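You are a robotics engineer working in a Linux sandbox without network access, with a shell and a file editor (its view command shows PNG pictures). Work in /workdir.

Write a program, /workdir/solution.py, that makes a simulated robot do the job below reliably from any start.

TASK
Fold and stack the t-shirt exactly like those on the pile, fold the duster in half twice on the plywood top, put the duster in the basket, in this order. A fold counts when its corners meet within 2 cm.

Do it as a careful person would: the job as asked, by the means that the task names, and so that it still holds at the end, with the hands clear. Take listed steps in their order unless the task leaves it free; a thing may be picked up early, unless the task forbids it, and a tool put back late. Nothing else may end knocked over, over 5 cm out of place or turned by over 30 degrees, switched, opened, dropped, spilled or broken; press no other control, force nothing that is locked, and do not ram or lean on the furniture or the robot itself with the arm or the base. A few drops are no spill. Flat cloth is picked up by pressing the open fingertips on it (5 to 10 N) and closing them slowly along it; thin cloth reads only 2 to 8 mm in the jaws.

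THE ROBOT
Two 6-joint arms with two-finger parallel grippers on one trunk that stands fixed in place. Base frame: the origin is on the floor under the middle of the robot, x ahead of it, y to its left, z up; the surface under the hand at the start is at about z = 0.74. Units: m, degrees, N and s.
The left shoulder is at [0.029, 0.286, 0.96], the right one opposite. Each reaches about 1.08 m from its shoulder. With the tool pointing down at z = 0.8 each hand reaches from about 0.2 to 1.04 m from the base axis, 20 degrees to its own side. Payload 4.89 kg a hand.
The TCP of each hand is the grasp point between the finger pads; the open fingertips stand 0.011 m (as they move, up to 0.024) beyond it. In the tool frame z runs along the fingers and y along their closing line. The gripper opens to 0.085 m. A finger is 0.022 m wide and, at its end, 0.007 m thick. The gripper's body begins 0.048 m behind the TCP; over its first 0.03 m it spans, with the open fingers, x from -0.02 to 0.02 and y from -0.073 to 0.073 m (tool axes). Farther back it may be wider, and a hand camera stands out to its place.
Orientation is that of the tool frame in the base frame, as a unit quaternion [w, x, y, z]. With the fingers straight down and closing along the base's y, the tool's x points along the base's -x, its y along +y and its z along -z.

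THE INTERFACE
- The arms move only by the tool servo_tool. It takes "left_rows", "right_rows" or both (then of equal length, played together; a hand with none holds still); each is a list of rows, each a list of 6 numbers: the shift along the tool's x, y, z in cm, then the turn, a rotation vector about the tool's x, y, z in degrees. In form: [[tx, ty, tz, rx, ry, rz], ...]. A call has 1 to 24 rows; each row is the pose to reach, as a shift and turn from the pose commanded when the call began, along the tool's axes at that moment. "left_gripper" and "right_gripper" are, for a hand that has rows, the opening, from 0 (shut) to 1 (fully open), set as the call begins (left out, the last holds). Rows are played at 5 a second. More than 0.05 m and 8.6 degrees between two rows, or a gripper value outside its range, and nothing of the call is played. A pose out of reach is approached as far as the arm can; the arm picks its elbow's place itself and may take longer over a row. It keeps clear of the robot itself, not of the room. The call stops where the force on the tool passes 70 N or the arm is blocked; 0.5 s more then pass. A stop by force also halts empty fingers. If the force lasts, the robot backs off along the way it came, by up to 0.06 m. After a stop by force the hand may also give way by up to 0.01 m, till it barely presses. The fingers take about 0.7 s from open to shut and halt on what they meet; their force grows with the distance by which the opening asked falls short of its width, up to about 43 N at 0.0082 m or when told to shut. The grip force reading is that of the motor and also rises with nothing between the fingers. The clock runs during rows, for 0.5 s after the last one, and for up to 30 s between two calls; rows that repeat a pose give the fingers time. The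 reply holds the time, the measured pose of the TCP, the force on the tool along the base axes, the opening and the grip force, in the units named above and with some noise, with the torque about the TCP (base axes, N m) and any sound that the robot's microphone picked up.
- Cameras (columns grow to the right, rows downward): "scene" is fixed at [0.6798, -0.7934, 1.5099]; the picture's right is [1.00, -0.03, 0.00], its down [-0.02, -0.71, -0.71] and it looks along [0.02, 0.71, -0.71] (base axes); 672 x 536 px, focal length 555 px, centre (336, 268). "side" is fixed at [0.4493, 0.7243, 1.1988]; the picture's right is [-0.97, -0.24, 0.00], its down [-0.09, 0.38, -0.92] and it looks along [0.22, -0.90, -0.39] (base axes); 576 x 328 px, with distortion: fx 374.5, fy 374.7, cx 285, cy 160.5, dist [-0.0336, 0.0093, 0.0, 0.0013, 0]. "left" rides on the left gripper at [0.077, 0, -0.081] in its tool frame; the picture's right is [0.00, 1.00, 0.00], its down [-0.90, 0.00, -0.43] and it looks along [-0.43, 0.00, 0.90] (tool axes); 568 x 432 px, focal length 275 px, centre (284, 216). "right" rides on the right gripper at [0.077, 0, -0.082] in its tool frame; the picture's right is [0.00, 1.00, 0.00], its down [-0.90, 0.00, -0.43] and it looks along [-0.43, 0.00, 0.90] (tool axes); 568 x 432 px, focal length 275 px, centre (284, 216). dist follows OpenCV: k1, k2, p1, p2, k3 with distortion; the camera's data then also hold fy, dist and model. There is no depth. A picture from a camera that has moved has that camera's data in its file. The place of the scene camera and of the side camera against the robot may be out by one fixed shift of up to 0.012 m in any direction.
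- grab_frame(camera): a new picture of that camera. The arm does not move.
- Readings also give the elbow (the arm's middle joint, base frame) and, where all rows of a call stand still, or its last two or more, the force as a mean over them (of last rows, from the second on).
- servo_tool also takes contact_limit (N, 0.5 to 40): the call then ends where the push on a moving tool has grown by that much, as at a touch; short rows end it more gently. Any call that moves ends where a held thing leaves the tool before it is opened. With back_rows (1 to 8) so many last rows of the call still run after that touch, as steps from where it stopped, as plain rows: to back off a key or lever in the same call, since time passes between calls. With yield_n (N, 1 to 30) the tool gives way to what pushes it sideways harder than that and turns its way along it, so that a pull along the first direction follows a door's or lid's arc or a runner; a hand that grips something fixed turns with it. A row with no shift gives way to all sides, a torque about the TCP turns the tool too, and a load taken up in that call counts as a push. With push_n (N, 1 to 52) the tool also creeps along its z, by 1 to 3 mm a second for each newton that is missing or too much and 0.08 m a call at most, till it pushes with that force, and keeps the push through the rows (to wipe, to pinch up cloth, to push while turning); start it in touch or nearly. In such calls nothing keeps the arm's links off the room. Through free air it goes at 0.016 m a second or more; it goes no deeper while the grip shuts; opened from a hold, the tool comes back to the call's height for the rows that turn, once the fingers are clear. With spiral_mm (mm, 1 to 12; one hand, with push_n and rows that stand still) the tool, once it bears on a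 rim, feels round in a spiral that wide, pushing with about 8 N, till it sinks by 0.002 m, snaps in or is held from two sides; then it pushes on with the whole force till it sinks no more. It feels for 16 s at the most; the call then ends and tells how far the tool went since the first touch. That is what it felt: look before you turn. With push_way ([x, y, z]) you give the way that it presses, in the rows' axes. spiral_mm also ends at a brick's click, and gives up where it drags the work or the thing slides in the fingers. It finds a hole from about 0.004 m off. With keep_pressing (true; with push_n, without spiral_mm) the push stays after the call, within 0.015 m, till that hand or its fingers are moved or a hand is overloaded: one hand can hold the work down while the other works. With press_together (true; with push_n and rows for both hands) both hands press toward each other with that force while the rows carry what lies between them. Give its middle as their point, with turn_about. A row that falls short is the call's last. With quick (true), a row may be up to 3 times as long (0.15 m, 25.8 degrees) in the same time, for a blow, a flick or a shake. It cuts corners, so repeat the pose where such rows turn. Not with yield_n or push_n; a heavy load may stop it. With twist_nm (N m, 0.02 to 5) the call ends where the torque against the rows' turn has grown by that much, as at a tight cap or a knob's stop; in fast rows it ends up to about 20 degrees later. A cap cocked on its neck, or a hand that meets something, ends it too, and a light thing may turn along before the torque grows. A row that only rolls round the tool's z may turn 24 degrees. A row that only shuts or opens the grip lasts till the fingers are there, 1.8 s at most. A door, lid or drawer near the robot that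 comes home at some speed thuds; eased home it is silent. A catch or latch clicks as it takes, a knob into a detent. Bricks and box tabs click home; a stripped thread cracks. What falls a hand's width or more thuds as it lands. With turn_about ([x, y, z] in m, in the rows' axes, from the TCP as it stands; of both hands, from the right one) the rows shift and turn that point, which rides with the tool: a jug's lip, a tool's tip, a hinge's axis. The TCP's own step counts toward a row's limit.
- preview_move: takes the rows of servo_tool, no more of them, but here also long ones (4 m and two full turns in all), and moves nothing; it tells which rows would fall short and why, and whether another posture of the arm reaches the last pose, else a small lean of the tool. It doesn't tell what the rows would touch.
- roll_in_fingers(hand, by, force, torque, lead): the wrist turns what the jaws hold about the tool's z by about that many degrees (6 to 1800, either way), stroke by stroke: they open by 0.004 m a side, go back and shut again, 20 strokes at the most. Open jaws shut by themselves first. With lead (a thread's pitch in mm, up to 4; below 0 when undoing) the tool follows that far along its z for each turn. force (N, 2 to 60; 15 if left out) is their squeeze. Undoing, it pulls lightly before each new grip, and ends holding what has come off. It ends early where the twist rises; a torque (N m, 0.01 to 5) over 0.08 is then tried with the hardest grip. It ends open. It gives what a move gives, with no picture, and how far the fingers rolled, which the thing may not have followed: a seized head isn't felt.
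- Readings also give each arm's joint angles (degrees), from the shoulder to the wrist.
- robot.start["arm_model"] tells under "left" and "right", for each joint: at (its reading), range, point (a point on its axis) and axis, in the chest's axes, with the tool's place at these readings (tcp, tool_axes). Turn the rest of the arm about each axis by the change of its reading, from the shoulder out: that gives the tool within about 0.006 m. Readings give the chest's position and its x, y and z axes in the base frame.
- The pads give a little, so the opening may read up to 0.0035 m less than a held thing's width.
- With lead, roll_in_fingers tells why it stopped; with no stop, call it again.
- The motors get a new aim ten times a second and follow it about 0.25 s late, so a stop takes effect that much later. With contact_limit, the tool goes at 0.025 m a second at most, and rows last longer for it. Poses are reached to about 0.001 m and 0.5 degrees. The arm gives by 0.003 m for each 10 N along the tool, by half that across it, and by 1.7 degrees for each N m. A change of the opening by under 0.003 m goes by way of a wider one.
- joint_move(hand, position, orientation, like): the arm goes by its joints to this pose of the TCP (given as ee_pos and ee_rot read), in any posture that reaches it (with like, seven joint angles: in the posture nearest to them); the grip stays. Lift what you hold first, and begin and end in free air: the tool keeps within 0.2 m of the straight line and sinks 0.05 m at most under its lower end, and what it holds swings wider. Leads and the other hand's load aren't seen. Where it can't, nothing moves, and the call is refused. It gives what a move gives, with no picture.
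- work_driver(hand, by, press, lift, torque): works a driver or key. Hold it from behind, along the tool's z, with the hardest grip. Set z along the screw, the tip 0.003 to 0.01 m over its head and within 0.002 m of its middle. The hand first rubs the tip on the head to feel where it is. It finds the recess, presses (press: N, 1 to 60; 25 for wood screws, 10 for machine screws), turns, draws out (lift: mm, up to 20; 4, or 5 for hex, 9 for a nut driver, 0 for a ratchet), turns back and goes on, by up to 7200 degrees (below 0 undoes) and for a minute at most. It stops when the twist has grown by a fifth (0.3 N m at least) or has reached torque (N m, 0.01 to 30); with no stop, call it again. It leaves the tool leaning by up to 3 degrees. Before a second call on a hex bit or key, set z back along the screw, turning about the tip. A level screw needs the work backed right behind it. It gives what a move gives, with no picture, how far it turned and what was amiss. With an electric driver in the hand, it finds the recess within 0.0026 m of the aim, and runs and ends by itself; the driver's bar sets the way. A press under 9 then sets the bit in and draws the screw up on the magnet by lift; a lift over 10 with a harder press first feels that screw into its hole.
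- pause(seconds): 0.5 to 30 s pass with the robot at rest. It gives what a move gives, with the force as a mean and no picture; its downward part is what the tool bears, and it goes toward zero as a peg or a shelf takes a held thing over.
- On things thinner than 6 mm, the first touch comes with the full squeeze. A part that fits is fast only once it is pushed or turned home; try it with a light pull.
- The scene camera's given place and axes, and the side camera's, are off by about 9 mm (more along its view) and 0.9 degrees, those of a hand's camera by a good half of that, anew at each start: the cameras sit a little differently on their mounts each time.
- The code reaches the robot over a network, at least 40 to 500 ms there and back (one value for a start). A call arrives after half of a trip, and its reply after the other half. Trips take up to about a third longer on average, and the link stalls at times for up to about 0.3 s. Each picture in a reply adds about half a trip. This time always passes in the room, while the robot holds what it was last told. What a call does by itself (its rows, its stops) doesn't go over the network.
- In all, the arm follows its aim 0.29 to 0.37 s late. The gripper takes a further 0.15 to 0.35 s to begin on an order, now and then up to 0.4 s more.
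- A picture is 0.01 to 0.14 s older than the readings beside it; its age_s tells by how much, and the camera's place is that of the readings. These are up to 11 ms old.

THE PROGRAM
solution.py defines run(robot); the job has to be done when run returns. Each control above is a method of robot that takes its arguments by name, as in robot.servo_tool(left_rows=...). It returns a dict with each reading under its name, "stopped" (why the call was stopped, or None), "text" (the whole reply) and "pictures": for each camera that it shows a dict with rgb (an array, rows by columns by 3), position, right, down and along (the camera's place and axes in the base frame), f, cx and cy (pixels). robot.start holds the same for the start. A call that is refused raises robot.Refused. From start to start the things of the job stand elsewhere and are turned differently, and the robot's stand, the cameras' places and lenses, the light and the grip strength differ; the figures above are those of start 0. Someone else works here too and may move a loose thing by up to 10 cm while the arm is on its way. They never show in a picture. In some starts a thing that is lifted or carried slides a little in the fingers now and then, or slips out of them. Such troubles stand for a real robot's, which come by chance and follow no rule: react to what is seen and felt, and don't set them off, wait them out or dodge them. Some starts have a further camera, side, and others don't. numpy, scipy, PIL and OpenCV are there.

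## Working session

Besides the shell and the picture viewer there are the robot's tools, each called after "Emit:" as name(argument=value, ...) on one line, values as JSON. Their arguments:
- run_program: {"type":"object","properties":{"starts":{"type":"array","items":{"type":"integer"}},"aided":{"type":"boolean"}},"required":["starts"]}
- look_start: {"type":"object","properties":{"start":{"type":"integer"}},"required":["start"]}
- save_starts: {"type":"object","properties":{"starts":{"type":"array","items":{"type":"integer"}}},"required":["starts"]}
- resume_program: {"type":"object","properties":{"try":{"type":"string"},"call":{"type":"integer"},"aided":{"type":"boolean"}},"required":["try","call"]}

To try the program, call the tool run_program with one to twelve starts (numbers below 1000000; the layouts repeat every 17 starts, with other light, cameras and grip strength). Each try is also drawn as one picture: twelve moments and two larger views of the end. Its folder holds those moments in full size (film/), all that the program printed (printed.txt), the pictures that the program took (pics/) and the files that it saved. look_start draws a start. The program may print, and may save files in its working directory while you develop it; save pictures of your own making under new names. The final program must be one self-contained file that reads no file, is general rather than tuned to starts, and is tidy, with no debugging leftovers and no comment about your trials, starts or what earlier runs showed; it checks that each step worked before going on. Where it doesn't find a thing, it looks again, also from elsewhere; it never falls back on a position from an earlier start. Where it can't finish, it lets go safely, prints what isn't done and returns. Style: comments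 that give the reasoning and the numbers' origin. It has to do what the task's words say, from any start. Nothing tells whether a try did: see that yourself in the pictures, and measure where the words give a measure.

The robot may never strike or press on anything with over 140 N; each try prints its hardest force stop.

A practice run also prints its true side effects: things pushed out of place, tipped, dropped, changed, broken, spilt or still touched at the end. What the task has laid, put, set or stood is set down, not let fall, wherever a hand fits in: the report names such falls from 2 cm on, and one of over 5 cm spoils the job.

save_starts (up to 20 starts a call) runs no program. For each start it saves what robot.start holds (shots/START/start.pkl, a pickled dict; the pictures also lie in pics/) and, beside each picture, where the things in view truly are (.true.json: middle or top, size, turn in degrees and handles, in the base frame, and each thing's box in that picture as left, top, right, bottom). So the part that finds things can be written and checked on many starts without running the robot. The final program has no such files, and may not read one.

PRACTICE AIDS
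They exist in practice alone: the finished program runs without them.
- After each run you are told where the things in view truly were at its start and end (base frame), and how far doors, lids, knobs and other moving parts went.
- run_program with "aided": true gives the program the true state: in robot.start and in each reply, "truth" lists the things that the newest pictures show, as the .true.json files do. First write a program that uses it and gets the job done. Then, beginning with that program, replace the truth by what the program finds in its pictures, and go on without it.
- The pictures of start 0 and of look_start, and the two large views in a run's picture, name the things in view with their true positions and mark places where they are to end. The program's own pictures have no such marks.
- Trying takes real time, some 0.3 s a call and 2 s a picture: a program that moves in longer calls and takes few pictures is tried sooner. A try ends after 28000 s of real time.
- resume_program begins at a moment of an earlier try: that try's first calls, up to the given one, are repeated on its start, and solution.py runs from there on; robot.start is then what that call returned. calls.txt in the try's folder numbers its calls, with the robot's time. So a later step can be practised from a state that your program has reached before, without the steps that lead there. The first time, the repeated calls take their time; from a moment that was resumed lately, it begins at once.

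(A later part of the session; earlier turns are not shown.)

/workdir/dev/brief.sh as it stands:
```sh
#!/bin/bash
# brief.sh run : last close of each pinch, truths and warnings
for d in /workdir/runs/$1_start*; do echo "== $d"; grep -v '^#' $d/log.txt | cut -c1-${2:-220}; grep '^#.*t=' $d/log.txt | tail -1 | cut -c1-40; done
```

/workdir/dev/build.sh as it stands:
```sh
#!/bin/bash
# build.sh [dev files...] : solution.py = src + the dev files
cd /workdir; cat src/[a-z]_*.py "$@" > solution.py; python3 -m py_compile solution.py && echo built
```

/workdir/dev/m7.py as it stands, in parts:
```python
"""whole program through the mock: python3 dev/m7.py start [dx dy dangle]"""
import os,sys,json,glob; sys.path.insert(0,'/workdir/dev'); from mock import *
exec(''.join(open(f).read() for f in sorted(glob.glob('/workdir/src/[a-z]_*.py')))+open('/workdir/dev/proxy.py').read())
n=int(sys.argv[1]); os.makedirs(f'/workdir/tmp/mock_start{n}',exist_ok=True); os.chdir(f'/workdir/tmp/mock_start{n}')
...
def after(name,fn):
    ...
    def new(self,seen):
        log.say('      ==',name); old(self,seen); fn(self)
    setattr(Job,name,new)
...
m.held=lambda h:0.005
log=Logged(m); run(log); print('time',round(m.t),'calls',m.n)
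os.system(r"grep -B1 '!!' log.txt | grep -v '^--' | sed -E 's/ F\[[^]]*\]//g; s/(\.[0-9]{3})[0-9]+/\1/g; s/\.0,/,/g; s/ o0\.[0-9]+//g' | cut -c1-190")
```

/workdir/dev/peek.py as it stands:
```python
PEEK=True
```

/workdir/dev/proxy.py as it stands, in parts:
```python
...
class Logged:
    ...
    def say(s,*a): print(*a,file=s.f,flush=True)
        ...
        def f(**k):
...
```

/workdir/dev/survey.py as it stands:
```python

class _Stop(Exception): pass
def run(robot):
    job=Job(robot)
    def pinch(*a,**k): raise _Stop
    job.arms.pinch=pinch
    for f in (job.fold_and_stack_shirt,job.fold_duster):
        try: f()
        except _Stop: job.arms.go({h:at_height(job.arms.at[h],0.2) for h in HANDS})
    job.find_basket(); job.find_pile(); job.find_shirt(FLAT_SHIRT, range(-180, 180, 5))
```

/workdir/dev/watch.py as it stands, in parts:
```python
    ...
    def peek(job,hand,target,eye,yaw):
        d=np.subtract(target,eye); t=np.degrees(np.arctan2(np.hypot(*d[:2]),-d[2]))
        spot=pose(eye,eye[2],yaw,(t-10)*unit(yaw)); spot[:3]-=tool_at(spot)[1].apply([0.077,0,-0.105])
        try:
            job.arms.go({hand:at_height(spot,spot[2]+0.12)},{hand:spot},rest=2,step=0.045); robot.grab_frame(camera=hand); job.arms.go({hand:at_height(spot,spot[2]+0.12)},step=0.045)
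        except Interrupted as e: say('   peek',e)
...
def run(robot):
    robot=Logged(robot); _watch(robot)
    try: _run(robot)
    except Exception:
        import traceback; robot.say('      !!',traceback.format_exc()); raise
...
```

Emit:
run_program(starts=[27,28,29,30,31,100,101,102,103,104,105,106])

```text
start 27: the program crashed; ended at 3 s after 1 calls; force stops 0; side effects: none; picture: runs/013_start27/film.png
truly, at the start (base frame, m): orange t-shirt middle [0.596, -0.445, 0.742]; duster middle [0.827, 0.072, 0.745]; plywood top top [0.63, -0.675, 0.74], turned -90.0 degrees; wash basket top [0.828, 0.07, 0.744], turned -84.0 degrees; folded orange t-shirt middle [0.434, 0.091, 0.769], turned -89.0 degrees; folded orange t-shirt middle [0.451, 0.096, 0.749], turned -91.0 degrees
truly, at the end (base frame, m): orange t-shirt middle [0.596, -0.445, 0.742]; duster middle [0.827, 0.072, 0.745]; plywood top top [0.63, -0.675, 0.74], turned -90.0 degrees; wash basket top [0.828, 0.07, 0.744], turned -84.0 degrees; folded orange t-shirt middle [0.434, 0.091, 0.769], turned -89.0 degrees; folded orange t-shirt middle [0.451, 0.096, 0.749], turned -91.0 degrees
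   ~~~~^^^^^^^
  File "solution.py", line 946, in run
    try: f()
         ~^^
  File "solution.py", line 695, in fold_and_stack_shirt
    self.eye.calibrate()
    ~~~~~~~~~~~~~~~~~~^^
  File "solution.py", line 956, in new
    r=old(self,*a,**k); say(f'   {name}:',fmt(self,r)); return r
  File "solution.py", line 508, in calibrate
    pictures = [self.picture_from(point, *stance) for stance in
                ~~~~~~~~~~~~~~~~~^^^^^^^^^^^^^^^^
  File "solution.py", line 500, in picture_from
    self.arms.go({"left": PARKED, "right": spot}, opening=WIDEST, step=0.045, rest=2)
    ~~~~~~~~~~~~^^^^^^^^^^^^^^^^^^^^^^^^^^^^^^^^^^^^^^^^^^^^^^^^^^^^^^^^^^^^^^^^^^^^^
  File "solution.py", line 189, in go
    self.call({hand: np.column_stack([np.interp(part, marks, column) for column in way.T])
    ~~~~~~~~~^^^^^^^^^^^^^^^^^^^^^^^^^^^^^^^^^^^^^^^^^^^^^^^^^^^^^^^^^^^^^^^^^^^^^^^^^^^^^
               for hand, way in ways.items()}, opening)
               ^^^^^^^^^^^^^^^^^^^^^^^^^^^^^^^^^^^^^^^^
  File "solution.py", line 171, in call
    self.reply = self.robot.servo_tool(**options)
                 ~~~~~~~~~~~~~~~~~~~~~^^^^^^^^^^^
  File "solution.py", line 934, in f
    s.say(f"#{s.n} [{time.time()-s.t0:.0f}s t={L['t']:.1f}] {tag}",*[f"| {h[0]} {np.round(L[h+'_ee_pos'],3).tolist()} F{L[h+'_ft_force']} o{L[h+'_opening']}" for h in HANDS if h+'_rows' in k])
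    ~~~~~^^^^^^^^^^^^^^^^^^^^^^^^^^^^^^^^^^^^^^^^^^^^^^^^^^^^^^^^^^^^^^^^^^^^^^^^^^^^^^^^^^^^^^^^^^^^^^^^^^^^^^^^^^^^^^^^^^^^^^^^^^^^^^^^^^^^^^^^^^^^^^^^^^^^^^^^^^^^^^^^^^^^^^^^^^^^^^^^^^^^^^^
  File "solution.py", line 922, in say
    def say(s,*a): print(*a,file=s.f,flush=True)
                   ~~~~~^^^^^^^^^^^^^^^^^^^^^^^^
TypeError: _watch.<locals>.<lambda>() got an unexpected keyword argument 'file'

During handling of the above exception, another exception occurred:

Traceback (most recent call last):
  File "solution.py", line 981, in run
    import traceback; robot.say('      !!',traceback.format_exc()); raise
                      ~~~~~~~~~^^^^^^^^^^^^^^^^^^^^^^^^^^^^^^^^^^^
  File "solution.py", line 922, in say
    def say(s,*a): print(*a,file=s.f,flush=True)
                   ~~~~~^^^^^^^^^^^^^^^^^^^^^^^^
TypeError: _watch.<locals>.<lambda>() got an unexpected keyword argument 'file'

start 28: the program crashed; ended at 3 s after 1 calls; force stops 0; side effects: none; picture: runs/013_start28/film.png
truly, at the start (base frame, m): orange t-shirt middle [0.593, -0.475, 0.742]; duster middle [0.807, 0.066, 0.745]; plywood top top [0.63, -0.675, 0.74], turned -90.0 degrees; wash basket top [0.808, 0.065, 0.744], turned -91.0 degrees; folded orange t-shirt middle [0.434, 0.091, 0.769], turned -89.0 degrees; folded orange t-shirt middle [0.451, 0.096, 0.749], turned -91.0 degrees; basket middle [0.808, 0.065, 0.767], turned -91.0 degrees
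truly, at the end (base frame, m): orange t-shirt middle [0.593, -0.475, 0.742]; duster middle [0.807, 0.066, 0.745]; plywood top top [0.63, -0.675, 0.74], turned -90.0 degrees; wash basket top [0.808, 0.065, 0.744], turned -91.0 degrees; folded orange t-shirt middle [0.434, 0.091, 0.769], turned -89.0 degrees; folded orange t-shirt middle [0.451, 0.096, 0.749], turned -91.0 degrees
   ~~~~^^^^^^^
  File "solution.py", line 946, in run
    try: f()
         ~^^
  File "solution.py", line 695, in fold_and_stack_shirt
    self.eye.calibrate()
    ~~~~~~~~~~~~~~~~~~^^
  File "solution.py", line 956, in new
    r=old(self,*a,**k); say(f'   {name}:',fmt(self,r)); return r
  File "solution.py", line 508, in calibrate
    pictures = [self.picture_from(point, *stance) for stance in
                ~~~~~~~~~~~~~~~~~^^^^^^^^^^^^^^^^
  File "solution.py", line 500, in picture_from
    self.arms.go({"left": PARKED, "right": spot}, opening=WIDEST, step=0.045, rest=2)
    ~~~~~~~~~~~~^^^^^^^^^^^^^^^^^^^^^^^^^^^^^^^^^^^^^^^^^^^^^^^^^^^^^^^^^^^^^^^^^^^^^
  File "solution.py", line 189, in go
    self.call({hand: np.column_stack([np.interp(part, marks, column) for column in way.T])
    ~~~~~~~~~^^^^^^^^^^^^^^^^^^^^^^^^^^^^^^^^^^^^^^^^^^^^^^^^^^^^^^^^^^^^^^^^^^^^^^^^^^^^^
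               for hand, way in ways.items()}, opening)
               ^^^^^^^^^^^^^^^^^^^^^^^^^^^^^^^^^^^^^^^^
  File "solution.py", line 171, in call
    self.reply = self.robot.servo_tool(**options)
                 ~~~~~~~~~~~~~~~~~~~~~^^^^^^^^^^^
  File "solution.py", line 934, in f
    s.say(f"#{s.n} [{time.time()-s.t0:.0f}s t={L['t']:.1f}] {tag}",*[f"| {h[0]} {np.round(L[h+'_ee_pos'],3).tolist()} F{L[h+'_ft_force']} o{L[h+'_opening']}" for h in HANDS if h+'_rows' in k])
    ~~~~~^^^^^^^^^^^^^^^^^^^^^^^^^^^^^^^^^^^^^^^^^^^^^^^^^^^^^^^^^^^^^^^^^^^^^^^^^^^^^^^^^^^^^^^^^^^^^^^^^^^^^^^^^^^^^^^^^^^^^^^^^^^^^^^^^^^^^^^^^^^^^^^^^^^^^^^^^^^^^^^^^^^^^^^^^^^^^^^^^^^^^^^
  File "solution.py", line 922, in say
    def say(s,*a): print(*a,file=s.f,flush=True)
                   ~~~~~^^^^^^^^^^^^^^^^^^^^^^^^
TypeError: _watch.<locals>.<lambda>() got an unexpected keyword argument 'file'

During handling of the above exception, another exception occurred:

Traceback (most recent call last):
  File "solution.py", line 981, in run
    import traceback; robot.say('      !!',traceback.format_exc()); raise
                      ~~~~~~~~~^^^^^^^^^^^^^^^^^^^^^^^^^^^^^^^^^^^
  File "solution.py", line 922, in say
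    def say(s,*a): print(*a,file=s.f,flush=True)
                   ~~~~~^^^^^^^^^^^^^^^^^^^^^^^^
TypeError: _watch.<locals>.<lambda>() got an unexpected keyword argument 'file'

start 29: the program crashed; ended at 2 s after 1 calls; force stops 0; side effects: none; picture: runs/013_start29/film.png
truly, at the start (base frame, m): orange t-shirt middle [0.593, -0.445, 0.742]; duster middle [0.843, 0.067, 0.745]; plywood top top [0.63, -0.675, 0.74], turned -90.0 degrees; wash basket top [0.844, 0.065, 0.744], turned -97.0 degrees; folded orange t-shirt middle [0.433, 0.091, 0.769], turned -89.0 degrees; folded orange t-shirt middle [0.451, 0.096, 0.749], turned -91.0 degrees
truly, at the end (base frame, m): orange t-shirt middle [0.593, -0.445, 0.742]; duster middle [0.843, 0.067, 0.745]; plywood top top [0.63, -0.675, 0.74], turned -90.0 degrees; wash basket top [0.844, 0.065, 0.744], turned -97.0 degrees; folded orange t-shirt middle [0.433, 0.091, 0.769], turned -89.0 degrees; folded orange t-shirt middle [0.451, 0.096, 0.749], turned -91.0 degrees
   ~~~~^^^^^^^
  File "solution.py", line 946, in run
    try: f()
         ~^^
  File "solution.py", line 695, in fold_and_stack_shirt
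    self.eye.calibrate()
    ~~~~~~~~~~~~~~~~~~^^
  File "solution.py", line 956, in new
    r=old(self,*a,**k); say(f'   {name}:',fmt(self,r)); return r
  File "solution.py", line 508, in calibrate
    pictures = [self.picture_from(point, *stance) for stance in
                ~~~~~~~~~~~~~~~~~^^^^^^^^^^^^^^^^
  File "solution.py", line 500, in picture_from
    self.arms.go({"left": PARKED, "right": spot}, opening=WIDEST, step=0.045, rest=2)
    ~~~~~~~~~~~~^^^^^^^^^^^^^^^^^^^^^^^^^^^^^^^^^^^^^^^^^^^^^^^^^^^^^^^^^^^^^^^^^^^^^
  File "solution.py", line 189, in go
    self.call({hand: np.column_stack([np.interp(part, marks, column) for column in way.T])
    ~~~~~~~~~^^^^^^^^^^^^^^^^^^^^^^^^^^^^^^^^^^^^^^^^^^^^^^^^^^^^^^^^^^^^^^^^^^^^^^^^^^^^^
               for hand, way in ways.items()}, opening)
               ^^^^^^^^^^^^^^^^^^^^^^^^^^^^^^^^^^^^^^^^
  File "solution.py", line 171, in call
    self.reply = self.robot.servo_tool(**options)
                 ~~~~~~~~~~~~~~~~~~~~~^^^^^^^^^^^
  File "solution.py", line 934, in f
    s.say(f"#{s.n} [{time.time()-s.t0:.0f}s t={L['t']:.1f}] {tag}",*[f"| {h[0]} {np.round(L[h+'_ee_pos'],3).tolist()} F{L[h+'_ft_force']} o{L[h+'_opening']}" for h in HANDS if h+'_rows' in k])
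    ~~~~~^^^^^^^^^^^^^^^^^^^^^^^^^^^^^^^^^^^^^^^^^^^^^^^^^^^^^^^^^^^^^^^^^^^^^^^^^^^^^^^^^^^^^^^^^^^^^^^^^^^^^^^^^^^^^^^^^^^^^^^^^^^^^^^^^^^^^^^^^^^^^^^^^^^^^^^^^^^^^^^^^^^^^^^^^^^^^^^^^^^^^^^
  File "solution.py", line 922, in say
    def say(s,*a): print(*a,file=s.f,flush=True)
                   ~~~~~^^^^^^^^^^^^^^^^^^^^^^^^
TypeError: _watch.<locals>.<lambda>() got an unexpected keyword argument 'file'

During handling of the above exception, another exception occurred:

Traceback (most recent call last):
  File "solution.py", line 981, in run
    import traceback; robot.say('      !!',traceback.format_exc()); raise
                      ~~~~~~~~~^^^^^^^^^^^^^^^^^^^^^^^^^^^^^^^^^^^
  File "solution.py", line 922, in say
    def say(s,*a): print(*a,file=s.f,flush=True)
                   ~~~~~^^^^^^^^^^^^^^^^^^^^^^^^
TypeError: _watch.<locals>.<lambda>() got an unexpected keyword argument 'file'

start 30: the program crashed; ended at 3 s after 1 calls; force stops 0; side effects: none; picture: runs/013_start30/film.png
truly, at the start (base frame, m): orange t-shirt middle [0.593, -0.445, 0.742]; duster middle [0.804, 0.083, 0.745]; plywood top top [0.63, -0.675, 0.74], turned -90.0 degrees; wash basket top [0.805, 0.082, 0.744], turned -89.0 degrees; folded orange t-shirt middle [0.433, 0.091, 0.769], turned -89.0 degrees; folded orange t-shirt middle [0.451, 0.096, 0.749], turned -91.0 degrees; basket middle [0.805, 0.082, 0.767], turned -89.0 degrees
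truly, at the end (base frame, m): orange t-shirt middle [0.593, -0.445, 0.742]; duster middle [0.804, 0.083, 0.745]; plywood top top [0.63, -0.675, 0.74], turned -90.0 degrees; wash basket top [0.805, 0.082, 0.744], turned -89.0 degrees; folded orange t-shirt middle [0.433, 0.091, 0.769], turned -89.0 degrees; folded orange t-shirt middle [0.451, 0.096, 0.749], turned -91.0 degrees
   ~~~~^^^^^^^
  File "solution.py", line 946, in run
    try: f()
         ~^^
  File "solution.py", line 695, in fold_and_stack_shirt
    self.eye.calibrate()
    ~~~~~~~~~~~~~~~~~~^^
  File "solution.py", line 956, in new
    r=old(self,*a,**k); say(f'   {name}:',fmt(self,r)); return r
  File "solution.py", line 508, in calibrate
    pictures = [self.picture_from(point, *stance) for stance in
                ~~~~~~~~~~~~~~~~~^^^^^^^^^^^^^^^^
  File "solution.py", line 500, in picture_from
    self.arms.go({"left": PARKED, "right": spot}, opening=WIDEST, step=0.045, rest=2)
    ~~~~~~~~~~~~^^^^^^^^^^^^^^^^^^^^^^^^^^^^^^^^^^^^^^^^^^^^^^^^^^^^^^^^^^^^^^^^^^^^^
  File "solution.py", line 189, in go
    self.call({hand: np.column_stack([np.interp(part, marks, column) for column in way.T])
    ~~~~~~~~~^^^^^^^^^^^^^^^^^^^^^^^^^^^^^^^^^^^^^^^^^^^^^^^^^^^^^^^^^^^^^^^^^^^^^^^^^^^^^
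               for hand, way in ways.items()}, opening)
               ^^^^^^^^^^^^^^^^^^^^^^^^^^^^^^^^^^^^^^^^
  File "solution.py", line 171, in call
    self.reply = self.robot.servo_tool(**options)
                 ~~~~~~~~~~~~~~~~~~~~~^^^^^^^^^^^
  File "solution.py", line 934, in f
    s.say(f"#{s.n} [{time.time()-s.t0:.0f}s t={L['t']:.1f}] {tag}",*[f"| {h[0]} {np.round(L[h+'_ee_pos'],3).tolist()} F{L[h+'_ft_force']} o{L[h+'_opening']}" for h in HANDS if h+'_rows' in k])
    ~~~~~^^^^^^^^^^^^^^^^^^^^^^^^^^^^^^^^^^^^^^^^^^^^^^^^^^^^^^^^^^^^^^^^^^^^^^^^^^^^^^^^^^^^^^^^^^^^^^^^^^^^^^^^^^^^^^^^^^^^^^^^^^^^^^^^^^^^^^^^^^^^^^^^^^^^^^^^^^^^^^^^^^^^^^^^^^^^^^^^^^^^^^^
  File "solution.py", line 922, in say
    def say(s,*a): print(*a,file=s.f,flush=True)
                   ~~~~~^^^^^^^^^^^^^^^^^^^^^^^^
TypeError: _watch.<locals>.<lambda>() got an unexpected keyword argument 'file'

During handling of the above exception, another exception occurred:

Traceback (most recent call last):
  File "solution.py", line 981, in run
    import traceback; robot.say('      !!',traceback.format_exc()); raise
                      ~~~~~~~~~^^^^^^^^^^^^^^^^^^^^^^^^^^^^^^^^^^^
  File "solution.py", line 922, in say
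    def say(s,*a): print(*a,file=s.f,flush=True)
                   ~~~~~^^^^^^^^^^^^^^^^^^^^^^^^
TypeError: _watch.<locals>.<lambda>() got an unexpected keyword argument 'file'

start 31: the program crashed; ended at 3 s after 1 calls; force stops 0; side effects: none; picture: runs/013_start31/film.png
truly, at the start (base frame, m): orange t-shirt middle [0.596, -0.475, 0.742]; duster middle [0.817, 0.082, 0.745]; plywood top top [0.63, -0.675, 0.74], turned -90.0 degrees; wash basket top [0.818, 0.081, 0.744], turned -91.0 degrees; folded orange t-shirt middle [0.434, 0.091, 0.769], turned -89.0 degrees; folded orange t-shirt middle [0.451, 0.096, 0.749], turned -91.0 degrees; basket middle [0.818, 0.081, 0.767], turned -91.0 degrees
truly, at the end (base frame, m): orange t-shirt middle [0.596, -0.475, 0.742]; duster middle [0.817, 0.082, 0.745]; plywood top top [0.63, -0.675, 0.74], turned -90.0 degrees; wash basket top [0.818, 0.081, 0.744], turned -91.0 degrees; folded orange t-shirt middle [0.434, 0.091, 0.769], turned -89.0 degrees; folded orange t-shirt middle [0.451, 0.096, 0.749], turned -91.0 degrees
   ~~~~^^^^^^^
  File "solution.py", line 946, in run
    try: f()
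         ~^^
  File "solution.py", line 695, in fold_and_stack_shirt
    self.eye.calibrate()
    ~~~~~~~~~~~~~~~~~~^^
  File "solution.py", line 956, in new
    r=old(self,*a,**k); say(f'   {name}:',fmt(self,r)); return r
  File "solution.py", line 508, in calibrate
    pictures = [self.picture_from(point, *stance) for stance in
                ~~~~~~~~~~~~~~~~~^^^^^^^^^^^^^^^^
  File "solution.py", line 500, in picture_from
    self.arms.go({"left": PARKED, "right": spot}, opening=WIDEST, step=0.045, rest=2)
    ~~~~~~~~~~~~^^^^^^^^^^^^^^^^^^^^^^^^^^^^^^^^^^^^^^^^^^^^^^^^^^^^^^^^^^^^^^^^^^^^^
  File "solution.py", line 189, in go
    self.call({hand: np.column_stack([np.interp(part, marks, column) for column in way.T])
    ~~~~~~~~~^^^^^^^^^^^^^^^^^^^^^^^^^^^^^^^^^^^^^^^^^^^^^^^^^^^^^^^^^^^^^^^^^^^^^^^^^^^^^
               for hand, way in ways.items()}, opening)
               ^^^^^^^^^^^^^^^^^^^^^^^^^^^^^^^^^^^^^^^^
  File "solution.py", line 171, in call
    self.reply = self.robot.servo_tool(**options)
                 ~~~~~~~~~~~~~~~~~~~~~^^^^^^^^^^^
  File "solution.py", line 934, in f
    s.say(f"#{s.n} [{time.time()-s.t0:.0f}s t={L['t']:.1f}] {tag}",*[f"| {h[0]} {np.round(L[h+'_ee_pos'],3).tolist()} F{L[h+'_ft_force']} o{L[h+'_opening']}" for h in HANDS if h+'_rows' in k])
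    ~~~~~^^^^^^^^^^^^^^^^^^^^^^^^^^^^^^^^^^^^^^^^^^^^^^^^^^^^^^^^^^^^^^^^^^^^^^^^^^^^^^^^^^^^^^^^^^^^^^^^^^^^^^^^^^^^^^^^^^^^^^^^^^^^^^^^^^^^^^^^^^^^^^^^^^^^^^^^^^^^^^^^^^^^^^^^^^^^^^^^^^^^^^^
  File "solution.py", line 922, in say
    def say(s,*a): print(*a,file=s.f,flush=True)
                   ~~~~~^^^^^^^^^^^^^^^^^^^^^^^^
TypeError: _watch.<locals>.<lambda>() got an unexpected keyword argument 'file'

During handling of the above exception, another exception occurred:

Traceback (most recent call last):
  File "solution.py", line 981, in run
    import traceback; robot.say('      !!',traceback.format_exc()); raise
                      ~~~~~~~~~^^^^^^^^^^^^^^^^^^^^^^^^^^^^^^^^^^^
  File "solution.py", line 922, in say
    def say(s,*a): print(*a,file=s.f,flush=True)
                   ~~~~~^^^^^^^^^^^^^^^^^^^^^^^^
TypeError: _watch.<locals>.<lambda>() got an unexpected keyword argument 'file'

start 100: the program crashed; ended at 3 s after 1 calls; force stops 0; side effects: none; picture: runs/013_start100/film.png
truly, at the start (base frame, m): orange t-shirt middle [0.597, -0.475, 0.742]; duster middle [0.784, 0.098, 0.745]; plywood top top [0.63, -0.675, 0.74], turned -90.0 degrees; wash basket top [0.785, 0.097, 0.744], turned -90.0 degrees; folded orange t-shirt middle [0.434, 0.091, 0.769], turned -89.0 degrees; folded orange t-shirt middle [0.451, 0.096, 0.749], turned -91.0 degrees
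truly, at the end (base frame, m): orange t-shirt middle [0.597, -0.475, 0.742]; duster middle [0.784, 0.098, 0.745]; plywood top top [0.63, -0.675, 0.74], turned -90.0 degrees; wash basket top [0.785, 0.097, 0.744], turned -90.0 degrees; folded orange t-shirt middle [0.434, 0.091, 0.769], turned -89.0 degrees; folded orange t-shirt middle [0.451, 0.096, 0.749], turned -91.0 degrees
   ~~~~^^^^^^^
  File "solution.py", line 946, in run
    try: f()
         ~^^
  File "solution.py", line 695, in fold_and_stack_shirt
    self.eye.calibrate()
    ~~~~~~~~~~~~~~~~~~^^
  File "solution.py", line 956, in new
    r=old(self,*a,**k); say(f'   {name}:',fmt(self,r)); return r
  File "solution.py", line 508, in calibrate
    pictures = [self.picture_from(point, *stance) for stance in
                ~~~~~~~~~~~~~~~~~^^^^^^^^^^^^^^^^
  File "solution.py", line 500, in picture_from
    self.arms.go({"left": PARKED, "right": spot}, opening=WIDEST, step=0.045, rest=2)
    ~~~~~~~~~~~~^^^^^^^^^^^^^^^^^^^^^^^^^^^^^^^^^^^^^^^^^^^^^^^^^^^^^^^^^^^^^^^^^^^^^
  File "solution.py", line 189, in go
    self.call({hand: np.column_stack([np.interp(part, marks, column) for column in way.T])
    ~~~~~~~~~^^^^^^^^^^^^^^^^^^^^^^^^^^^^^^^^^^^^^^^^^^^^^^^^^^^^^^^^^^^^^^^^^^^^^^^^^^^^^
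               for hand, way in ways.items()}, opening)
               ^^^^^^^^^^^^^^^^^^^^^^^^^^^^^^^^^^^^^^^^
  File "solution.py", line 171, in call
    self.reply = self.robot.servo_tool(**options)
                 ~~~~~~~~~~~~~~~~~~~~~^^^^^^^^^^^
  File "solution.py", line 934, in f
    s.say(f"#{s.n} [{time.time()-s.t0:.0f}s t={L['t']:.1f}] {tag}",*[f"| {h[0]} {np.round(L[h+'_ee_pos'],3).tolist()} F{L[h+'_ft_force']} o{L[h+'_opening']}" for h in HANDS if h+'_rows' in k])
    ~~~~~^^^^^^^^^^^^^^^^^^^^^^^^^^^^^^^^^^^^^^^^^^^^^^^^^^^^^^^^^^^^^^^^^^^^^^^^^^^^^^^^^^^^^^^^^^^^^^^^^^^^^^^^^^^^^^^^^^^^^^^^^^^^^^^^^^^^^^^^^^^^^^^^^^^^^^^^^^^^^^^^^^^^^^^^^^^^^^^^^^^^^^^
  File "solution.py", line 922, in say
    def say(s,*a): print(*a,file=s.f,flush=True)
                   ~~~~~^^^^^^^^^^^^^^^^^^^^^^^^
TypeError: _watch.<locals>.<lambda>() got an unexpected keyword argument 'file'

During handling of the above exception, another exception occurred:

Traceback (most recent call last):
  File "solution.py", line 981, in run
    import traceback; robot.say('      !!',traceback.format_exc()); raise
                      ~~~~~~~~~^^^^^^^^^^^^^^^^^^^^^^^^^^^^^^^^^^^
  File "solution.py", line 922, in say
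    def say(s,*a): print(*a,file=s.f,flush=True)
                   ~~~~~^^^^^^^^^^^^^^^^^^^^^^^^
TypeError: _watch.<locals>.<lambda>() got an unexpected keyword argument 'file'

start 101: the program crashed; ended at 3 s after 1 calls; force stops 0; side effects: none; picture: runs/013_start101/film.png
truly, at the start (base frame, m): orange t-shirt middle [0.597, -0.475, 0.742]; duster middle [0.784, 0.098, 0.745]; plywood top top [0.63, -0.675, 0.74], turned -90.0 degrees; wash basket top [0.785, 0.097, 0.744], turned -90.0 degrees; folded orange t-shirt middle [0.434, 0.091, 0.769], turned -89.0 degrees; folded orange t-shirt middle [0.451, 0.096, 0.749], turned -91.0 degrees; basket middle [0.785, 0.097, 0.767], turned -90.0 degrees
truly, at the end (base frame, m): orange t-shirt middle [0.597, -0.475, 0.742]; duster middle [0.784, 0.098, 0.745]; plywood top top [0.63, -0.675, 0.74], turned -90.0 degrees; wash basket top [0.785, 0.097, 0.744], turned -90.0 degrees; folded orange t-shirt middle [0.434, 0.091, 0.769], turned -89.0 degrees; folded orange t-shirt middle [0.451, 0.096, 0.749], turned -91.0 degrees
   ~~~~^^^^^^^
  File "solution.py", line 946, in run
    try: f()
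         ~^^
  File "solution.py", line 695, in fold_and_stack_shirt
    self.eye.calibrate()
    ~~~~~~~~~~~~~~~~~~^^
  File "solution.py", line 956, in new
    r=old(self,*a,**k); say(f'   {name}:',fmt(self,r)); return r
  File "solution.py", line 508, in calibrate
    pictures = [self.picture_from(point, *stance) for stance in
                ~~~~~~~~~~~~~~~~~^^^^^^^^^^^^^^^^
  File "solution.py", line 500, in picture_from
    self.arms.go({"left": PARKED, "right": spot}, opening=WIDEST, step=0.045, rest=2)
    ~~~~~~~~~~~~^^^^^^^^^^^^^^^^^^^^^^^^^^^^^^^^^^^^^^^^^^^^^^^^^^^^^^^^^^^^^^^^^^^^^
  File "solution.py", line 189, in go
    self.call({hand: np.column_stack([np.interp(part, marks, column) for column in way.T])
    ~~~~~~~~~^^^^^^^^^^^^^^^^^^^^^^^^^^^^^^^^^^^^^^^^^^^^^^^^^^^^^^^^^^^^^^^^^^^^^^^^^^^^^
               for hand, way in ways.items()}, opening)
               ^^^^^^^^^^^^^^^^^^^^^^^^^^^^^^^^^^^^^^^^
  File "solution.py", line 171, in call
    self.reply = self.robot.servo_tool(**options)
                 ~~~~~~~~~~~~~~~~~~~~~^^^^^^^^^^^
  File "solution.py", line 934, in f
    s.say(f"#{s.n} [{time.time()-s.t0:.0f}s t={L['t']:.1f}] {tag}",*[f"| {h[0]} {np.round(L[h+'_ee_pos'],3).tolist()} F{L[h+'_ft_force']} o{L[h+'_opening']}" for h in HANDS if h+'_rows' in k])
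    ~~~~~^^^^^^^^^^^^^^^^^^^^^^^^^^^^^^^^^^^^^^^^^^^^^^^^^^^^^^^^^^^^^^^^^^^^^^^^^^^^^^^^^^^^^^^^^^^^^^^^^^^^^^^^^^^^^^^^^^^^^^^^^^^^^^^^^^^^^^^^^^^^^^^^^^^^^^^^^^^^^^^^^^^^^^^^^^^^^^^^^^^^^^^
  File "solution.py", line 922, in say
    def say(s,*a): print(*a,file=s.f,flush=True)
                   ~~~~~^^^^^^^^^^^^^^^^^^^^^^^^
TypeError: _watch.<locals>.<lambda>() got an unexpected keyword argument 'file'

During handling of the above exception, another exception occurred:

Traceback (most recent call last):
  File "solution.py", line 981, in run
    import traceback; robot.say('      !!',traceback.format_exc()); raise
                      ~~~~~~~~~^^^^^^^^^^^^^^^^^^^^^^^^^^^^^^^^^^^
  File "solution.py", line 922, in say
    def say(s,*a): print(*a,file=s.f,flush=True)
                   ~~~~~^^^^^^^^^^^^^^^^^^^^^^^^
TypeError: _watch.<locals>.<lambda>() got an unexpected keyword argument 'file'

start 102: the program crashed; ended at 3 s after 1 calls; force stops 0; side effects: none; picture: runs/013_start102/film.png
truly, at the start (base frame, m): orange t-shirt middle [0.593, -0.445, 0.742]; duster middle [0.831, 0.082, 0.745]; plywood top top [0.63, -0.675, 0.74], turned -90.0 degrees; wash basket top [0.832, 0.081, 0.744], turned -79.0 degrees; folded orange t-shirt middle [0.434, 0.091, 0.769], turned -89.0 degrees; folded orange t-shirt middle [0.451, 0.096, 0.749], turned -91.0 degrees; basket middle [0.832, 0.081, 0.767], turned -79.0 degrees
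truly, at the end (base frame, m): orange t-shirt middle [0.593, -0.445, 0.742]; duster middle [0.831, 0.082, 0.745]; plywood top top [0.63, -0.675, 0.74], turned -90.0 degrees; wash basket top [0.832, 0.081, 0.744], turned -79.0 degrees; folded orange t-shirt middle [0.434, 0.091, 0.769], turned -89.0 degrees; folded orange t-shirt middle [0.451, 0.096, 0.749], turned -91.0 degrees
   ~~~~^^^^^^^
  File "solution.py", line 946, in run
    try: f()
         ~^^
  File "solution.py", line 695, in fold_and_stack_shirt
    self.eye.calibrate()
    ~~~~~~~~~~~~~~~~~~^^
  File "solution.py", line 956, in new
    r=old(self,*a,**k); say(f'   {name}:',fmt(self,r)); return r
  File "solution.py", line 508, in calibrate
    pictures = [self.picture_from(point, *stance) for stance in
                ~~~~~~~~~~~~~~~~~^^^^^^^^^^^^^^^^
  File "solution.py", line 500, in picture_from
    self.arms.go({"left": PARKED, "right": spot}, opening=WIDEST, step=0.045, rest=2)
    ~~~~~~~~~~~~^^^^^^^^^^^^^^^^^^^^^^^^^^^^^^^^^^^^^^^^^^^^^^^^^^^^^^^^^^^^^^^^^^^^^
  File "solution.py", line 189, in go
    self.call({hand: np.column_stack([np.interp(part, marks, column) for column in way.T])
    ~~~~~~~~~^^^^^^^^^^^^^^^^^^^^^^^^^^^^^^^^^^^^^^^^^^^^^^^^^^^^^^^^^^^^^^^^^^^^^^^^^^^^^
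               for hand, way in ways.items()}, opening)
               ^^^^^^^^^^^^^^^^^^^^^^^^^^^^^^^^^^^^^^^^
  File "solution.py", line 171, in call
    self.reply = self.robot.servo_tool(**options)
                 ~~~~~~~~~~~~~~~~~~~~~^^^^^^^^^^^
  File "solution.py", line 934, in f
    s.say(f"#{s.n} [{time.time()-s.t0:.0f}s t={L['t']:.1f}] {tag}",*[f"| {h[0]} {np.round(L[h+'_ee_pos'],3).tolist()} F{L[h+'_ft_force']} o{L[h+'_opening']}" for h in HANDS if h+'_rows' in k])
    ~~~~~^^^^^^^^^^^^^^^^^^^^^^^^^^^^^^^^^^^^^^^^^^^^^^^^^^^^^^^^^^^^^^^^^^^^^^^^^^^^^^^^^^^^^^^^^^^^^^^^^^^^^^^^^^^^^^^^^^^^^^^^^^^^^^^^^^^^^^^^^^^^^^^^^^^^^^^^^^^^^^^^^^^^^^^^^^^^^^^^^^^^^^^
  File "solution.py", line 922, in say
    def say(s,*a): print(*a,file=s.f,flush=True)
                   ~~~~~^^^^^^^^^^^^^^^^^^^^^^^^
TypeError: _watch.<locals>.<lambda>() got an unexpected keyword argument 'file'

During handling of the above exception, another exception occurred:

Traceback (most recent call last):
  File "solution.py", line 981, in run
    import traceback; robot.say('      !!',traceback.format_exc()); raise
                      ~~~~~~~~~^^^^^^^^^^^^^^^^^^^^^^^^^^^^^^^^^^^
  File "solution.py", line 922, in say
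    def say(s,*a): print(*a,file=s.f,flush=True)
                   ~~~~~^^^^^^^^^^^^^^^^^^^^^^^^
TypeError: _watch.<locals>.<lambda>() got an unexpected keyword argument 'file'

start 103: the program crashed; ended at 3 s after 1 calls; force stops 0; side effects: none; picture: runs/013_start103/film.png
truly, at the start (base frame, m): orange t-shirt middle [0.595, -0.475, 0.742]; duster middle [0.802, 0.1, 0.745]; plywood top top [0.63, -0.675, 0.74], turned -90.0 degrees; wash basket top [0.803, 0.099, 0.744], turned -94.0 degrees; folded orange t-shirt middle [0.434, 0.091, 0.769], turned -89.0 degrees; folded orange t-shirt middle [0.451, 0.096, 0.749], turned -91.0 degrees; basket middle [0.803, 0.099, 0.767], turned -94.0 degrees
truly, at the end (base frame, m): orange t-shirt middle [0.595, -0.475, 0.742]; duster middle [0.802, 0.1, 0.745]; plywood top top [0.63, -0.675, 0.74], turned -90.0 degrees; wash basket top [0.803, 0.099, 0.744], turned -94.0 degrees; folded orange t-shirt middle [0.434, 0.091, 0.769], turned -89.0 degrees; folded orange t-shirt middle [0.451, 0.096, 0.749], turned -91.0 degrees
   ~~~~^^^^^^^
  File "solution.py", line 946, in run
    try: f()
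         ~^^
  File "solution.py", line 695, in fold_and_stack_shirt
    self.eye.calibrate()
    ~~~~~~~~~~~~~~~~~~^^
  File "solution.py", line 956, in new
    r=old(self,*a,**k); say(f'   {name}:',fmt(self,r)); return r
  File "solution.py", line 508, in calibrate
    pictures = [self.picture_from(point, *stance) for stance in
                ~~~~~~~~~~~~~~~~~^^^^^^^^^^^^^^^^
  File "solution.py", line 500, in picture_from
    self.arms.go({"left": PARKED, "right": spot}, opening=WIDEST, step=0.045, rest=2)
    ~~~~~~~~~~~~^^^^^^^^^^^^^^^^^^^^^^^^^^^^^^^^^^^^^^^^^^^^^^^^^^^^^^^^^^^^^^^^^^^^^
  File "solution.py", line 189, in go
    self.call({hand: np.column_stack([np.interp(part, marks, column) for column in way.T])
    ~~~~~~~~~^^^^^^^^^^^^^^^^^^^^^^^^^^^^^^^^^^^^^^^^^^^^^^^^^^^^^^^^^^^^^^^^^^^^^^^^^^^^^
               for hand, way in ways.items()}, opening)
               ^^^^^^^^^^^^^^^^^^^^^^^^^^^^^^^^^^^^^^^^
  File "solution.py", line 171, in call
    self.reply = self.robot.servo_tool(**options)
                 ~~~~~~~~~~~~~~~~~~~~~^^^^^^^^^^^
  File "solution.py", line 934, in f
    s.say(f"#{s.n} [{time.time()-s.t0:.0f}s t={L['t']:.1f}] {tag}",*[f"| {h[0]} {np.round(L[h+'_ee_pos'],3).tolist()} F{L[h+'_ft_force']} o{L[h+'_opening']}" for h in HANDS if h+'_rows' in k])
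    ~~~~~^^^^^^^^^^^^^^^^^^^^^^^^^^^^^^^^^^^^^^^^^^^^^^^^^^^^^^^^^^^^^^^^^^^^^^^^^^^^^^^^^^^^^^^^^^^^^^^^^^^^^^^^^^^^^^^^^^^^^^^^^^^^^^^^^^^^^^^^^^^^^^^^^^^^^^^^^^^^^^^^^^^^^^^^^^^^^^^^^^^^^^^
  File "solution.py", line 922, in say
    def say(s,*a): print(*a,file=s.f,flush=True)
                   ~~~~~^^^^^^^^^^^^^^^^^^^^^^^^
TypeError: _watch.<locals>.<lambda>() got an unexpected keyword argument 'file'

During handling of the above exception, another exception occurred:

Traceback (most recent call last):
  File "solution.py", line 981, in run
    import traceback; robot.say('      !!',traceback.format_exc()); raise
                      ~~~~~~~~~^^^^^^^^^^^^^^^^^^^^^^^^^^^^^^^^^^^
  File "solution.py", line 922, in say
    def say(s,*a): print(*a,file=s.f,flush=True)
                   ~~~~~^^^^^^^^^^^^^^^^^^^^^^^^
TypeError: _watch.<locals>.<lambda>() got an unexpected keyword argument 'file'

start 104: the program crashed; ended at 3 s after 1 calls; force stops 0; side effects: none; picture: runs/013_start104/film.png
truly, at the start (base frame, m): orange t-shirt middle [0.598, -0.445, 0.742]; duster middle [0.845, 0.065, 0.745]; plywood top top [0.63, -0.675, 0.74], turned -90.0 degrees; wash basket top [0.846, 0.064, 0.744], turned -86.0 degrees; folded orange t-shirt middle [0.433, 0.091, 0.769], turned -89.0 degrees; folded orange t-shirt middle [0.451, 0.096, 0.749], turned -91.0 degrees
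truly, at the end (base frame, m): orange t-shirt middle [0.598, -0.445, 0.742]; duster middle [0.845, 0.065, 0.745]; plywood top top [0.63, -0.675, 0.74], turned -90.0 degrees; wash basket top [0.846, 0.064, 0.744], turned -86.0 degrees; folded orange t-shirt middle [0.433, 0.091, 0.769], turned -89.0 degrees; folded orange t-shirt middle [0.451, 0.096, 0.749], turned -91.0 degrees
   ~~~~^^^^^^^
  File "solution.py", line 946, in run
    try: f()
         ~^^
  File "solution.py", line 695, in fold_and_stack_shirt
    self.eye.calibrate()
    ~~~~~~~~~~~~~~~~~~^^
  File "solution.py", line 956, in new
    r=old(self,*a,**k); say(f'   {name}:',fmt(self,r)); return r
  File "solution.py", line 508, in calibrate
    pictures = [self.picture_from(point, *stance) for stance in
                ~~~~~~~~~~~~~~~~~^^^^^^^^^^^^^^^^
  File "solution.py", line 500, in picture_from
    self.arms.go({"left": PARKED, "right": spot}, opening=WIDEST, step=0.045, rest=2)
    ~~~~~~~~~~~~^^^^^^^^^^^^^^^^^^^^^^^^^^^^^^^^^^^^^^^^^^^^^^^^^^^^^^^^^^^^^^^^^^^^^
  File "solution.py", line 189, in go
    self.call({hand: np.column_stack([np.interp(part, marks, column) for column in way.T])
    ~~~~~~~~~^^^^^^^^^^^^^^^^^^^^^^^^^^^^^^^^^^^^^^^^^^^^^^^^^^^^^^^^^^^^^^^^^^^^^^^^^^^^^
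               for hand, way in ways.items()}, opening)
               ^^^^^^^^^^^^^^^^^^^^^^^^^^^^^^^^^^^^^^^^
  File "solution.py", line 171, in call
    self.reply = self.robot.servo_tool(**options)
                 ~~~~~~~~~~~~~~~~~~~~~^^^^^^^^^^^
  File "solution.py", line 934, in f
    s.say(f"#{s.n} [{time.time()-s.t0:.0f}s t={L['t']:.1f}] {tag}",*[f"| {h[0]} {np.round(L[h+'_ee_pos'],3).tolist()} F{L[h+'_ft_force']} o{L[h+'_opening']}" for h in HANDS if h+'_rows' in k])
    ~~~~~^^^^^^^^^^^^^^^^^^^^^^^^^^^^^^^^^^^^^^^^^^^^^^^^^^^^^^^^^^^^^^^^^^^^^^^^^^^^^^^^^^^^^^^^^^^^^^^^^^^^^^^^^^^^^^^^^^^^^^^^^^^^^^^^^^^^^^^^^^^^^^^^^^^^^^^^^^^^^^^^^^^^^^^^^^^^^^^^^^^^^^^
  File "solution.py", line 922, in say
    def say(s,*a): print(*a,file=s.f,flush=True)
                   ~~~~~^^^^^^^^^^^^^^^^^^^^^^^^
TypeError: _watch.<locals>.<lambda>() got an unexpected keyword argument 'file'

During handling of the above exception, another exception occurred:

Traceback (most recent call last):
  File "solution.py", line 981, in run
    import traceback; robot.say('      !!',traceback.format_exc()); raise
                      ~~~~~~~~~^^^^^^^^^^^^^^^^^^^^^^^^^^^^^^^^^^^
  File "solution.py", line 922, in say
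    def say(s,*a): print(*a,file=s.f,flush=True)
                   ~~~~~^^^^^^^^^^^^^^^^^^^^^^^^
TypeError: _watch.<locals>.<lambda>() got an unexpected keyword argument 'file'

start 105: the program crashed; ended at 3 s after 1 calls; force stops 0; side effects: none; picture: runs/013_start105/film.png
truly, at the start (base frame, m): orange t-shirt middle [0.595, -0.475, 0.742]; duster middle [0.792, 0.105, 0.745]; plywood top top [0.63, -0.675, 0.74], turned -90.0 degrees; wash basket top [0.792, 0.103, 0.744], turned -91.0 degrees; folded orange t-shirt middle [0.434, 0.091, 0.769], turned -89.0 degrees; folded orange t-shirt middle [0.451, 0.096, 0.749], turned -91.0 degrees; basket middle [0.792, 0.103, 0.767], turned -91.0 degrees
truly, at the end (base frame, m): orange t-shirt middle [0.595, -0.475, 0.742]; duster middle [0.792, 0.105, 0.745]; plywood top top [0.63, -0.675, 0.74], turned -90.0 degrees; wash basket top [0.792, 0.103, 0.744], turned -91.0 degrees; folded orange t-shirt middle [0.434, 0.091, 0.769], turned -89.0 degrees; folded orange t-shirt middle [0.451, 0.096, 0.749], turned -91.0 degrees
   ~~~~^^^^^^^
  File "solution.py", line 946, in run
    try: f()
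         ~^^
  File "solution.py", line 695, in fold_and_stack_shirt
    self.eye.calibrate()
    ~~~~~~~~~~~~~~~~~~^^
  File "solution.py", line 956, in new
    r=old(self,*a,**k); say(f'   {name}:',fmt(self,r)); return r
  File "solution.py", line 508, in calibrate
    pictures = [self.picture_from(point, *stance) for stance in
                ~~~~~~~~~~~~~~~~~^^^^^^^^^^^^^^^^
  File "solution.py", line 500, in picture_from
    self.arms.go({"left": PARKED, "right": spot}, opening=WIDEST, step=0.045, rest=2)
    ~~~~~~~~~~~~^^^^^^^^^^^^^^^^^^^^^^^^^^^^^^^^^^^^^^^^^^^^^^^^^^^^^^^^^^^^^^^^^^^^^
  File "solution.py", line 189, in go
    self.call({hand: np.column_stack([np.interp(part, marks, column) for column in way.T])
    ~~~~~~~~~^^^^^^^^^^^^^^^^^^^^^^^^^^^^^^^^^^^^^^^^^^^^^^^^^^^^^^^^^^^^^^^^^^^^^^^^^^^^^
               for hand, way in ways.items()}, opening)
               ^^^^^^^^^^^^^^^^^^^^^^^^^^^^^^^^^^^^^^^^
  File "solution.py", line 171, in call
    self.reply = self.robot.servo_tool(**options)
                 ~~~~~~~~~~~~~~~~~~~~~^^^^^^^^^^^
  File "solution.py", line 934, in f
    s.say(f"#{s.n} [{time.time()-s.t0:.0f}s t={L['t']:.1f}] {tag}",*[f"| {h[0]} {np.round(L[h+'_ee_pos'],3).tolist()} F{L[h+'_ft_force']} o{L[h+'_opening']}" for h in HANDS if h+'_rows' in k])
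    ~~~~~^^^^^^^^^^^^^^^^^^^^^^^^^^^^^^^^^^^^^^^^^^^^^^^^^^^^^^^^^^^^^^^^^^^^^^^^^^^^^^^^^^^^^^^^^^^^^^^^^^^^^^^^^^^^^^^^^^^^^^^^^^^^^^^^^^^^^^^^^^^^^^^^^^^^^^^^^^^^^^^^^^^^^^^^^^^^^^^^^^^^^^^
  File "solution.py", line 922, in say
    def say(s,*a): print(*a,file=s.f,flush=True)
                   ~~~~~^^^^^^^^^^^^^^^^^^^^^^^^
TypeError: _watch.<locals>.<lambda>() got an unexpected keyword argument 'file'

During handling of the above exception, another exception occurred:

Traceback (most recent call last):
  File "solution.py", line 981, in run
    import traceback; robot.say('      !!',traceback.format_exc()); raise
                      ~~~~~~~~~^^^^^^^^^^^^^^^^^^^^^^^^^^^^^^^^^^^
  File "solution.py", line 922, in say
    def say(s,*a): print(*a,file=s.f,flush=True)
                   ~~~~~^^^^^^^^^^^^^^^^^^^^^^^^
TypeError: _watch.<locals>.<lambda>() got an unexpected keyword argument 'file'

start 106: the program crashed; ended at 3 s after 1 calls; force stops 0; side effects: none; picture: runs/013_start106/film.png
truly, at the start (base frame, m): orange t-shirt middle [0.592, -0.475, 0.742]; duster middle [0.818, 0.065, 0.745]; plywood top top [0.63, -0.675, 0.74], turned -90.0 degrees; wash basket top [0.819, 0.064, 0.744], turned -87.0 degrees; folded orange t-shirt middle [0.433, 0.091, 0.769], turned -89.0 degrees; folded orange t-shirt middle [0.451, 0.096, 0.749], turned -91.0 degrees; basket middle [0.819, 0.064, 0.767], turned -87.0 degrees
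truly, at the end (base frame, m): orange t-shirt middle [0.592, -0.475, 0.742]; duster middle [0.818, 0.065, 0.745]; plywood top top [0.63, -0.675, 0.74], turned -90.0 degrees; wash basket top [0.819, 0.064, 0.744], turned -87.0 degrees; folded orange t-shirt middle [0.433, 0.091, 0.769], turned -89.0 degrees; folded orange t-shirt middle [0.451, 0.096, 0.749], turned -91.0 degrees
   ~~~~^^^^^^^
  File "solution.py", line 946, in run
    try: f()
         ~^^
  File "solution.py", line 695, in fold_and_stack_shirt
    self.eye.calibrate()
    ~~~~~~~~~~~~~~~~~~^^
  File "solution.py", line 956, in new
    r=old(self,*a,**k); say(f'   {name}:',fmt(self,r)); return r
  File "solution.py", line 508, in calibrate
    pictures = [self.picture_from(point, *stance) for stance in
                ~~~~~~~~~~~~~~~~~^^^^^^^^^^^^^^^^
  File "solution.py", line 500, in picture_from
    self.arms.go({"left": PARKED, "right": spot}, opening=WIDEST, step=0.045, rest=2)
    ~~~~~~~~~~~~^^^^^^^^^^^^^^^^^^^^^^^^^^^^^^^^^^^^^^^^^^^^^^^^^^^^^^^^^^^^^^^^^^^^^
  File "solution.py", line 189, in go
    self.call({hand: np.column_stack([np.interp(part, marks, column) for column in way.T])
    ~~~~~~~~~^^^^^^^^^^^^^^^^^^^^^^^^^^^^^^^^^^^^^^^^^^^^^^^^^^^^^^^^^^^^^^^^^^^^^^^^^^^^^
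               for hand, way in ways.items()}, opening)
               ^^^^^^^^^^^^^^^^^^^^^^^^^^^^^^^^^^^^^^^^
  File "solution.py", line 171, in call
    self.reply = self.robot.servo_tool(**options)
                 ~~~~~~~~~~~~~~~~~~~~~^^^^^^^^^^^
  File "solution.py", line 934, in f
    s.say(f"#{s.n} [{time.time()-s.t0:.0f}s t={L['t']:.1f}] {tag}",*[f"| {h[0]} {np.round(L[h+'_ee_pos'],3).tolist()} F{L[h+'_ft_force']} o{L[h+'_opening']}" for h in HANDS if h+'_rows' in k])
    ~~~~~^^^^^^^^^^^^^^^^^^^^^^^^^^^^^^^^^^^^^^^^^^^^^^^^^^^^^^^^^^^^^^^^^^^^^^^^^^^^^^^^^^^^^^^^^^^^^^^^^^^^^^^^^^^^^^^^^^^^^^^^^^^^^^^^^^^^^^^^^^^^^^^^^^^^^^^^^^^^^^^^^^^^^^^^^^^^^^^^^^^^^^^
  File "solution.py", line 922, in say
    def say(s,*a): print(*a,file=s.f,flush=True)
                   ~~~~~^^^^^^^^^^^^^^^^^^^^^^^^
TypeError: _watch.<locals>.<lambda>() got an unexpected keyword argument 'file'

During handling of the above exception, another exception occurred:

Traceback (most recent call last):
  File "solution.py", line 981, in run
    import traceback; robot.say('      !!',traceback.format_exc()); raise
                      ~~~~~~~~~^^^^^^^^^^^^^^^^^^^^^^^^^^^^^^^^^^^
  File "solution.py", line 922, in say
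    def say(s,*a): print(*a,file=s.f,flush=True)
                   ~~~~~^^^^^^^^^^^^^^^^^^^^^^^^
TypeError: _watch.<locals>.<lambda>() got an unexpected keyword argument 'file'
```

```bash
cd /workdir; dev/brief.sh 013 150
```

```text
== /workdir/runs/013_start100
== /workdir/runs/013_start101
== /workdir/runs/013_start102
== /workdir/runs/013_start103
== /workdir/runs/013_start104
== /workdir/runs/013_start105
== /workdir/runs/013_start106
== /workdir/runs/013_start27
== /workdir/runs/013_start28
== /workdir/runs/013_start29
== /workdir/runs/013_start30
== /workdir/runs/013_start31
```

```bash
cd /workdir && python3 - <<'EOF'
s=open('dev/proxy.py').read()
s=s.replace("def say(s,*a): print(*a,file=s.f,flush=True)","def say(s,*a): s.f.write(' '.join(map(str,a))+'\\n'); s.f.flush()")
open('dev/proxy.py','w').write(s)
s=open('dev/watch.py').read()
import re
s=re.sub(r"    globals\(\)\['print'\]=.*\n","    import builtins\n    globals()['print']=lambda *a:(say('   PRINT',*a),builtins.print(*a))\n",s)
s=s.replace("traceback.format_exc()); raise","traceback.format_exc()[-600:]); print('crashed, see log')")
open('dev/watch.py','w').write(s)
s=open('dev/m7.py').read()
s=s.replace("exec(''.join(open(f).read() for f in sorted(glob.glob('/workdir/src/[a-z]_*.py')))+open('/workdir/dev/proxy.py').read())","exec(open('/workdir/solution.py').read()); own='Logged' in globals()\nif not own: exec(open('/workdir/dev/proxy.py').read())")
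s=s.replace("log.say('      ==',name); old(self,seen)","old(self,seen)")
s=s.replace("log=Logged(m); run(log);","run(m if own else Logged(m));")
open('dev/m7.py','w').write(s)
EOF
dev/build.sh dev/proxy.py dev/survey.py dev/watch.py; python3 dev/m7.py 1; grep -v '^#' tmp/mock_start1/log.txt
```

```text
built
time 72 calls 19
   calibrate: ([0.0, 0.0, 0.0, 0.0, 0.0, 0.0], 0.154)
   find: [0.25, 0.091] -0.1 size [0.365, 0.286] worst [0.0, 0.001, 0.001]
   find: [0.589, -0.448] -90.5 size [0.7, 0.762] worst [0.0, 0.001, 0.002]
   has_moved: False
   find_duster: [0.802, 0.099] -4.1 size [0.255, 0.29] worst [0.0, 0.001, 0.002]
   has_moved: False
   find: [0.802, 0.099] -4.1 size [0.29, 0.33] worst [0.0, 0.001, 0.001]
   find: [0.25, 0.091] -0.0 size [0.365, 0.286] worst [0.0, 0.001, 0.002]
   find: [0.589, -0.448] -90.5 size [0.7, 0.762] worst [0.0, 0.001, 0.002]
   PRINT time 72 calls 19
```

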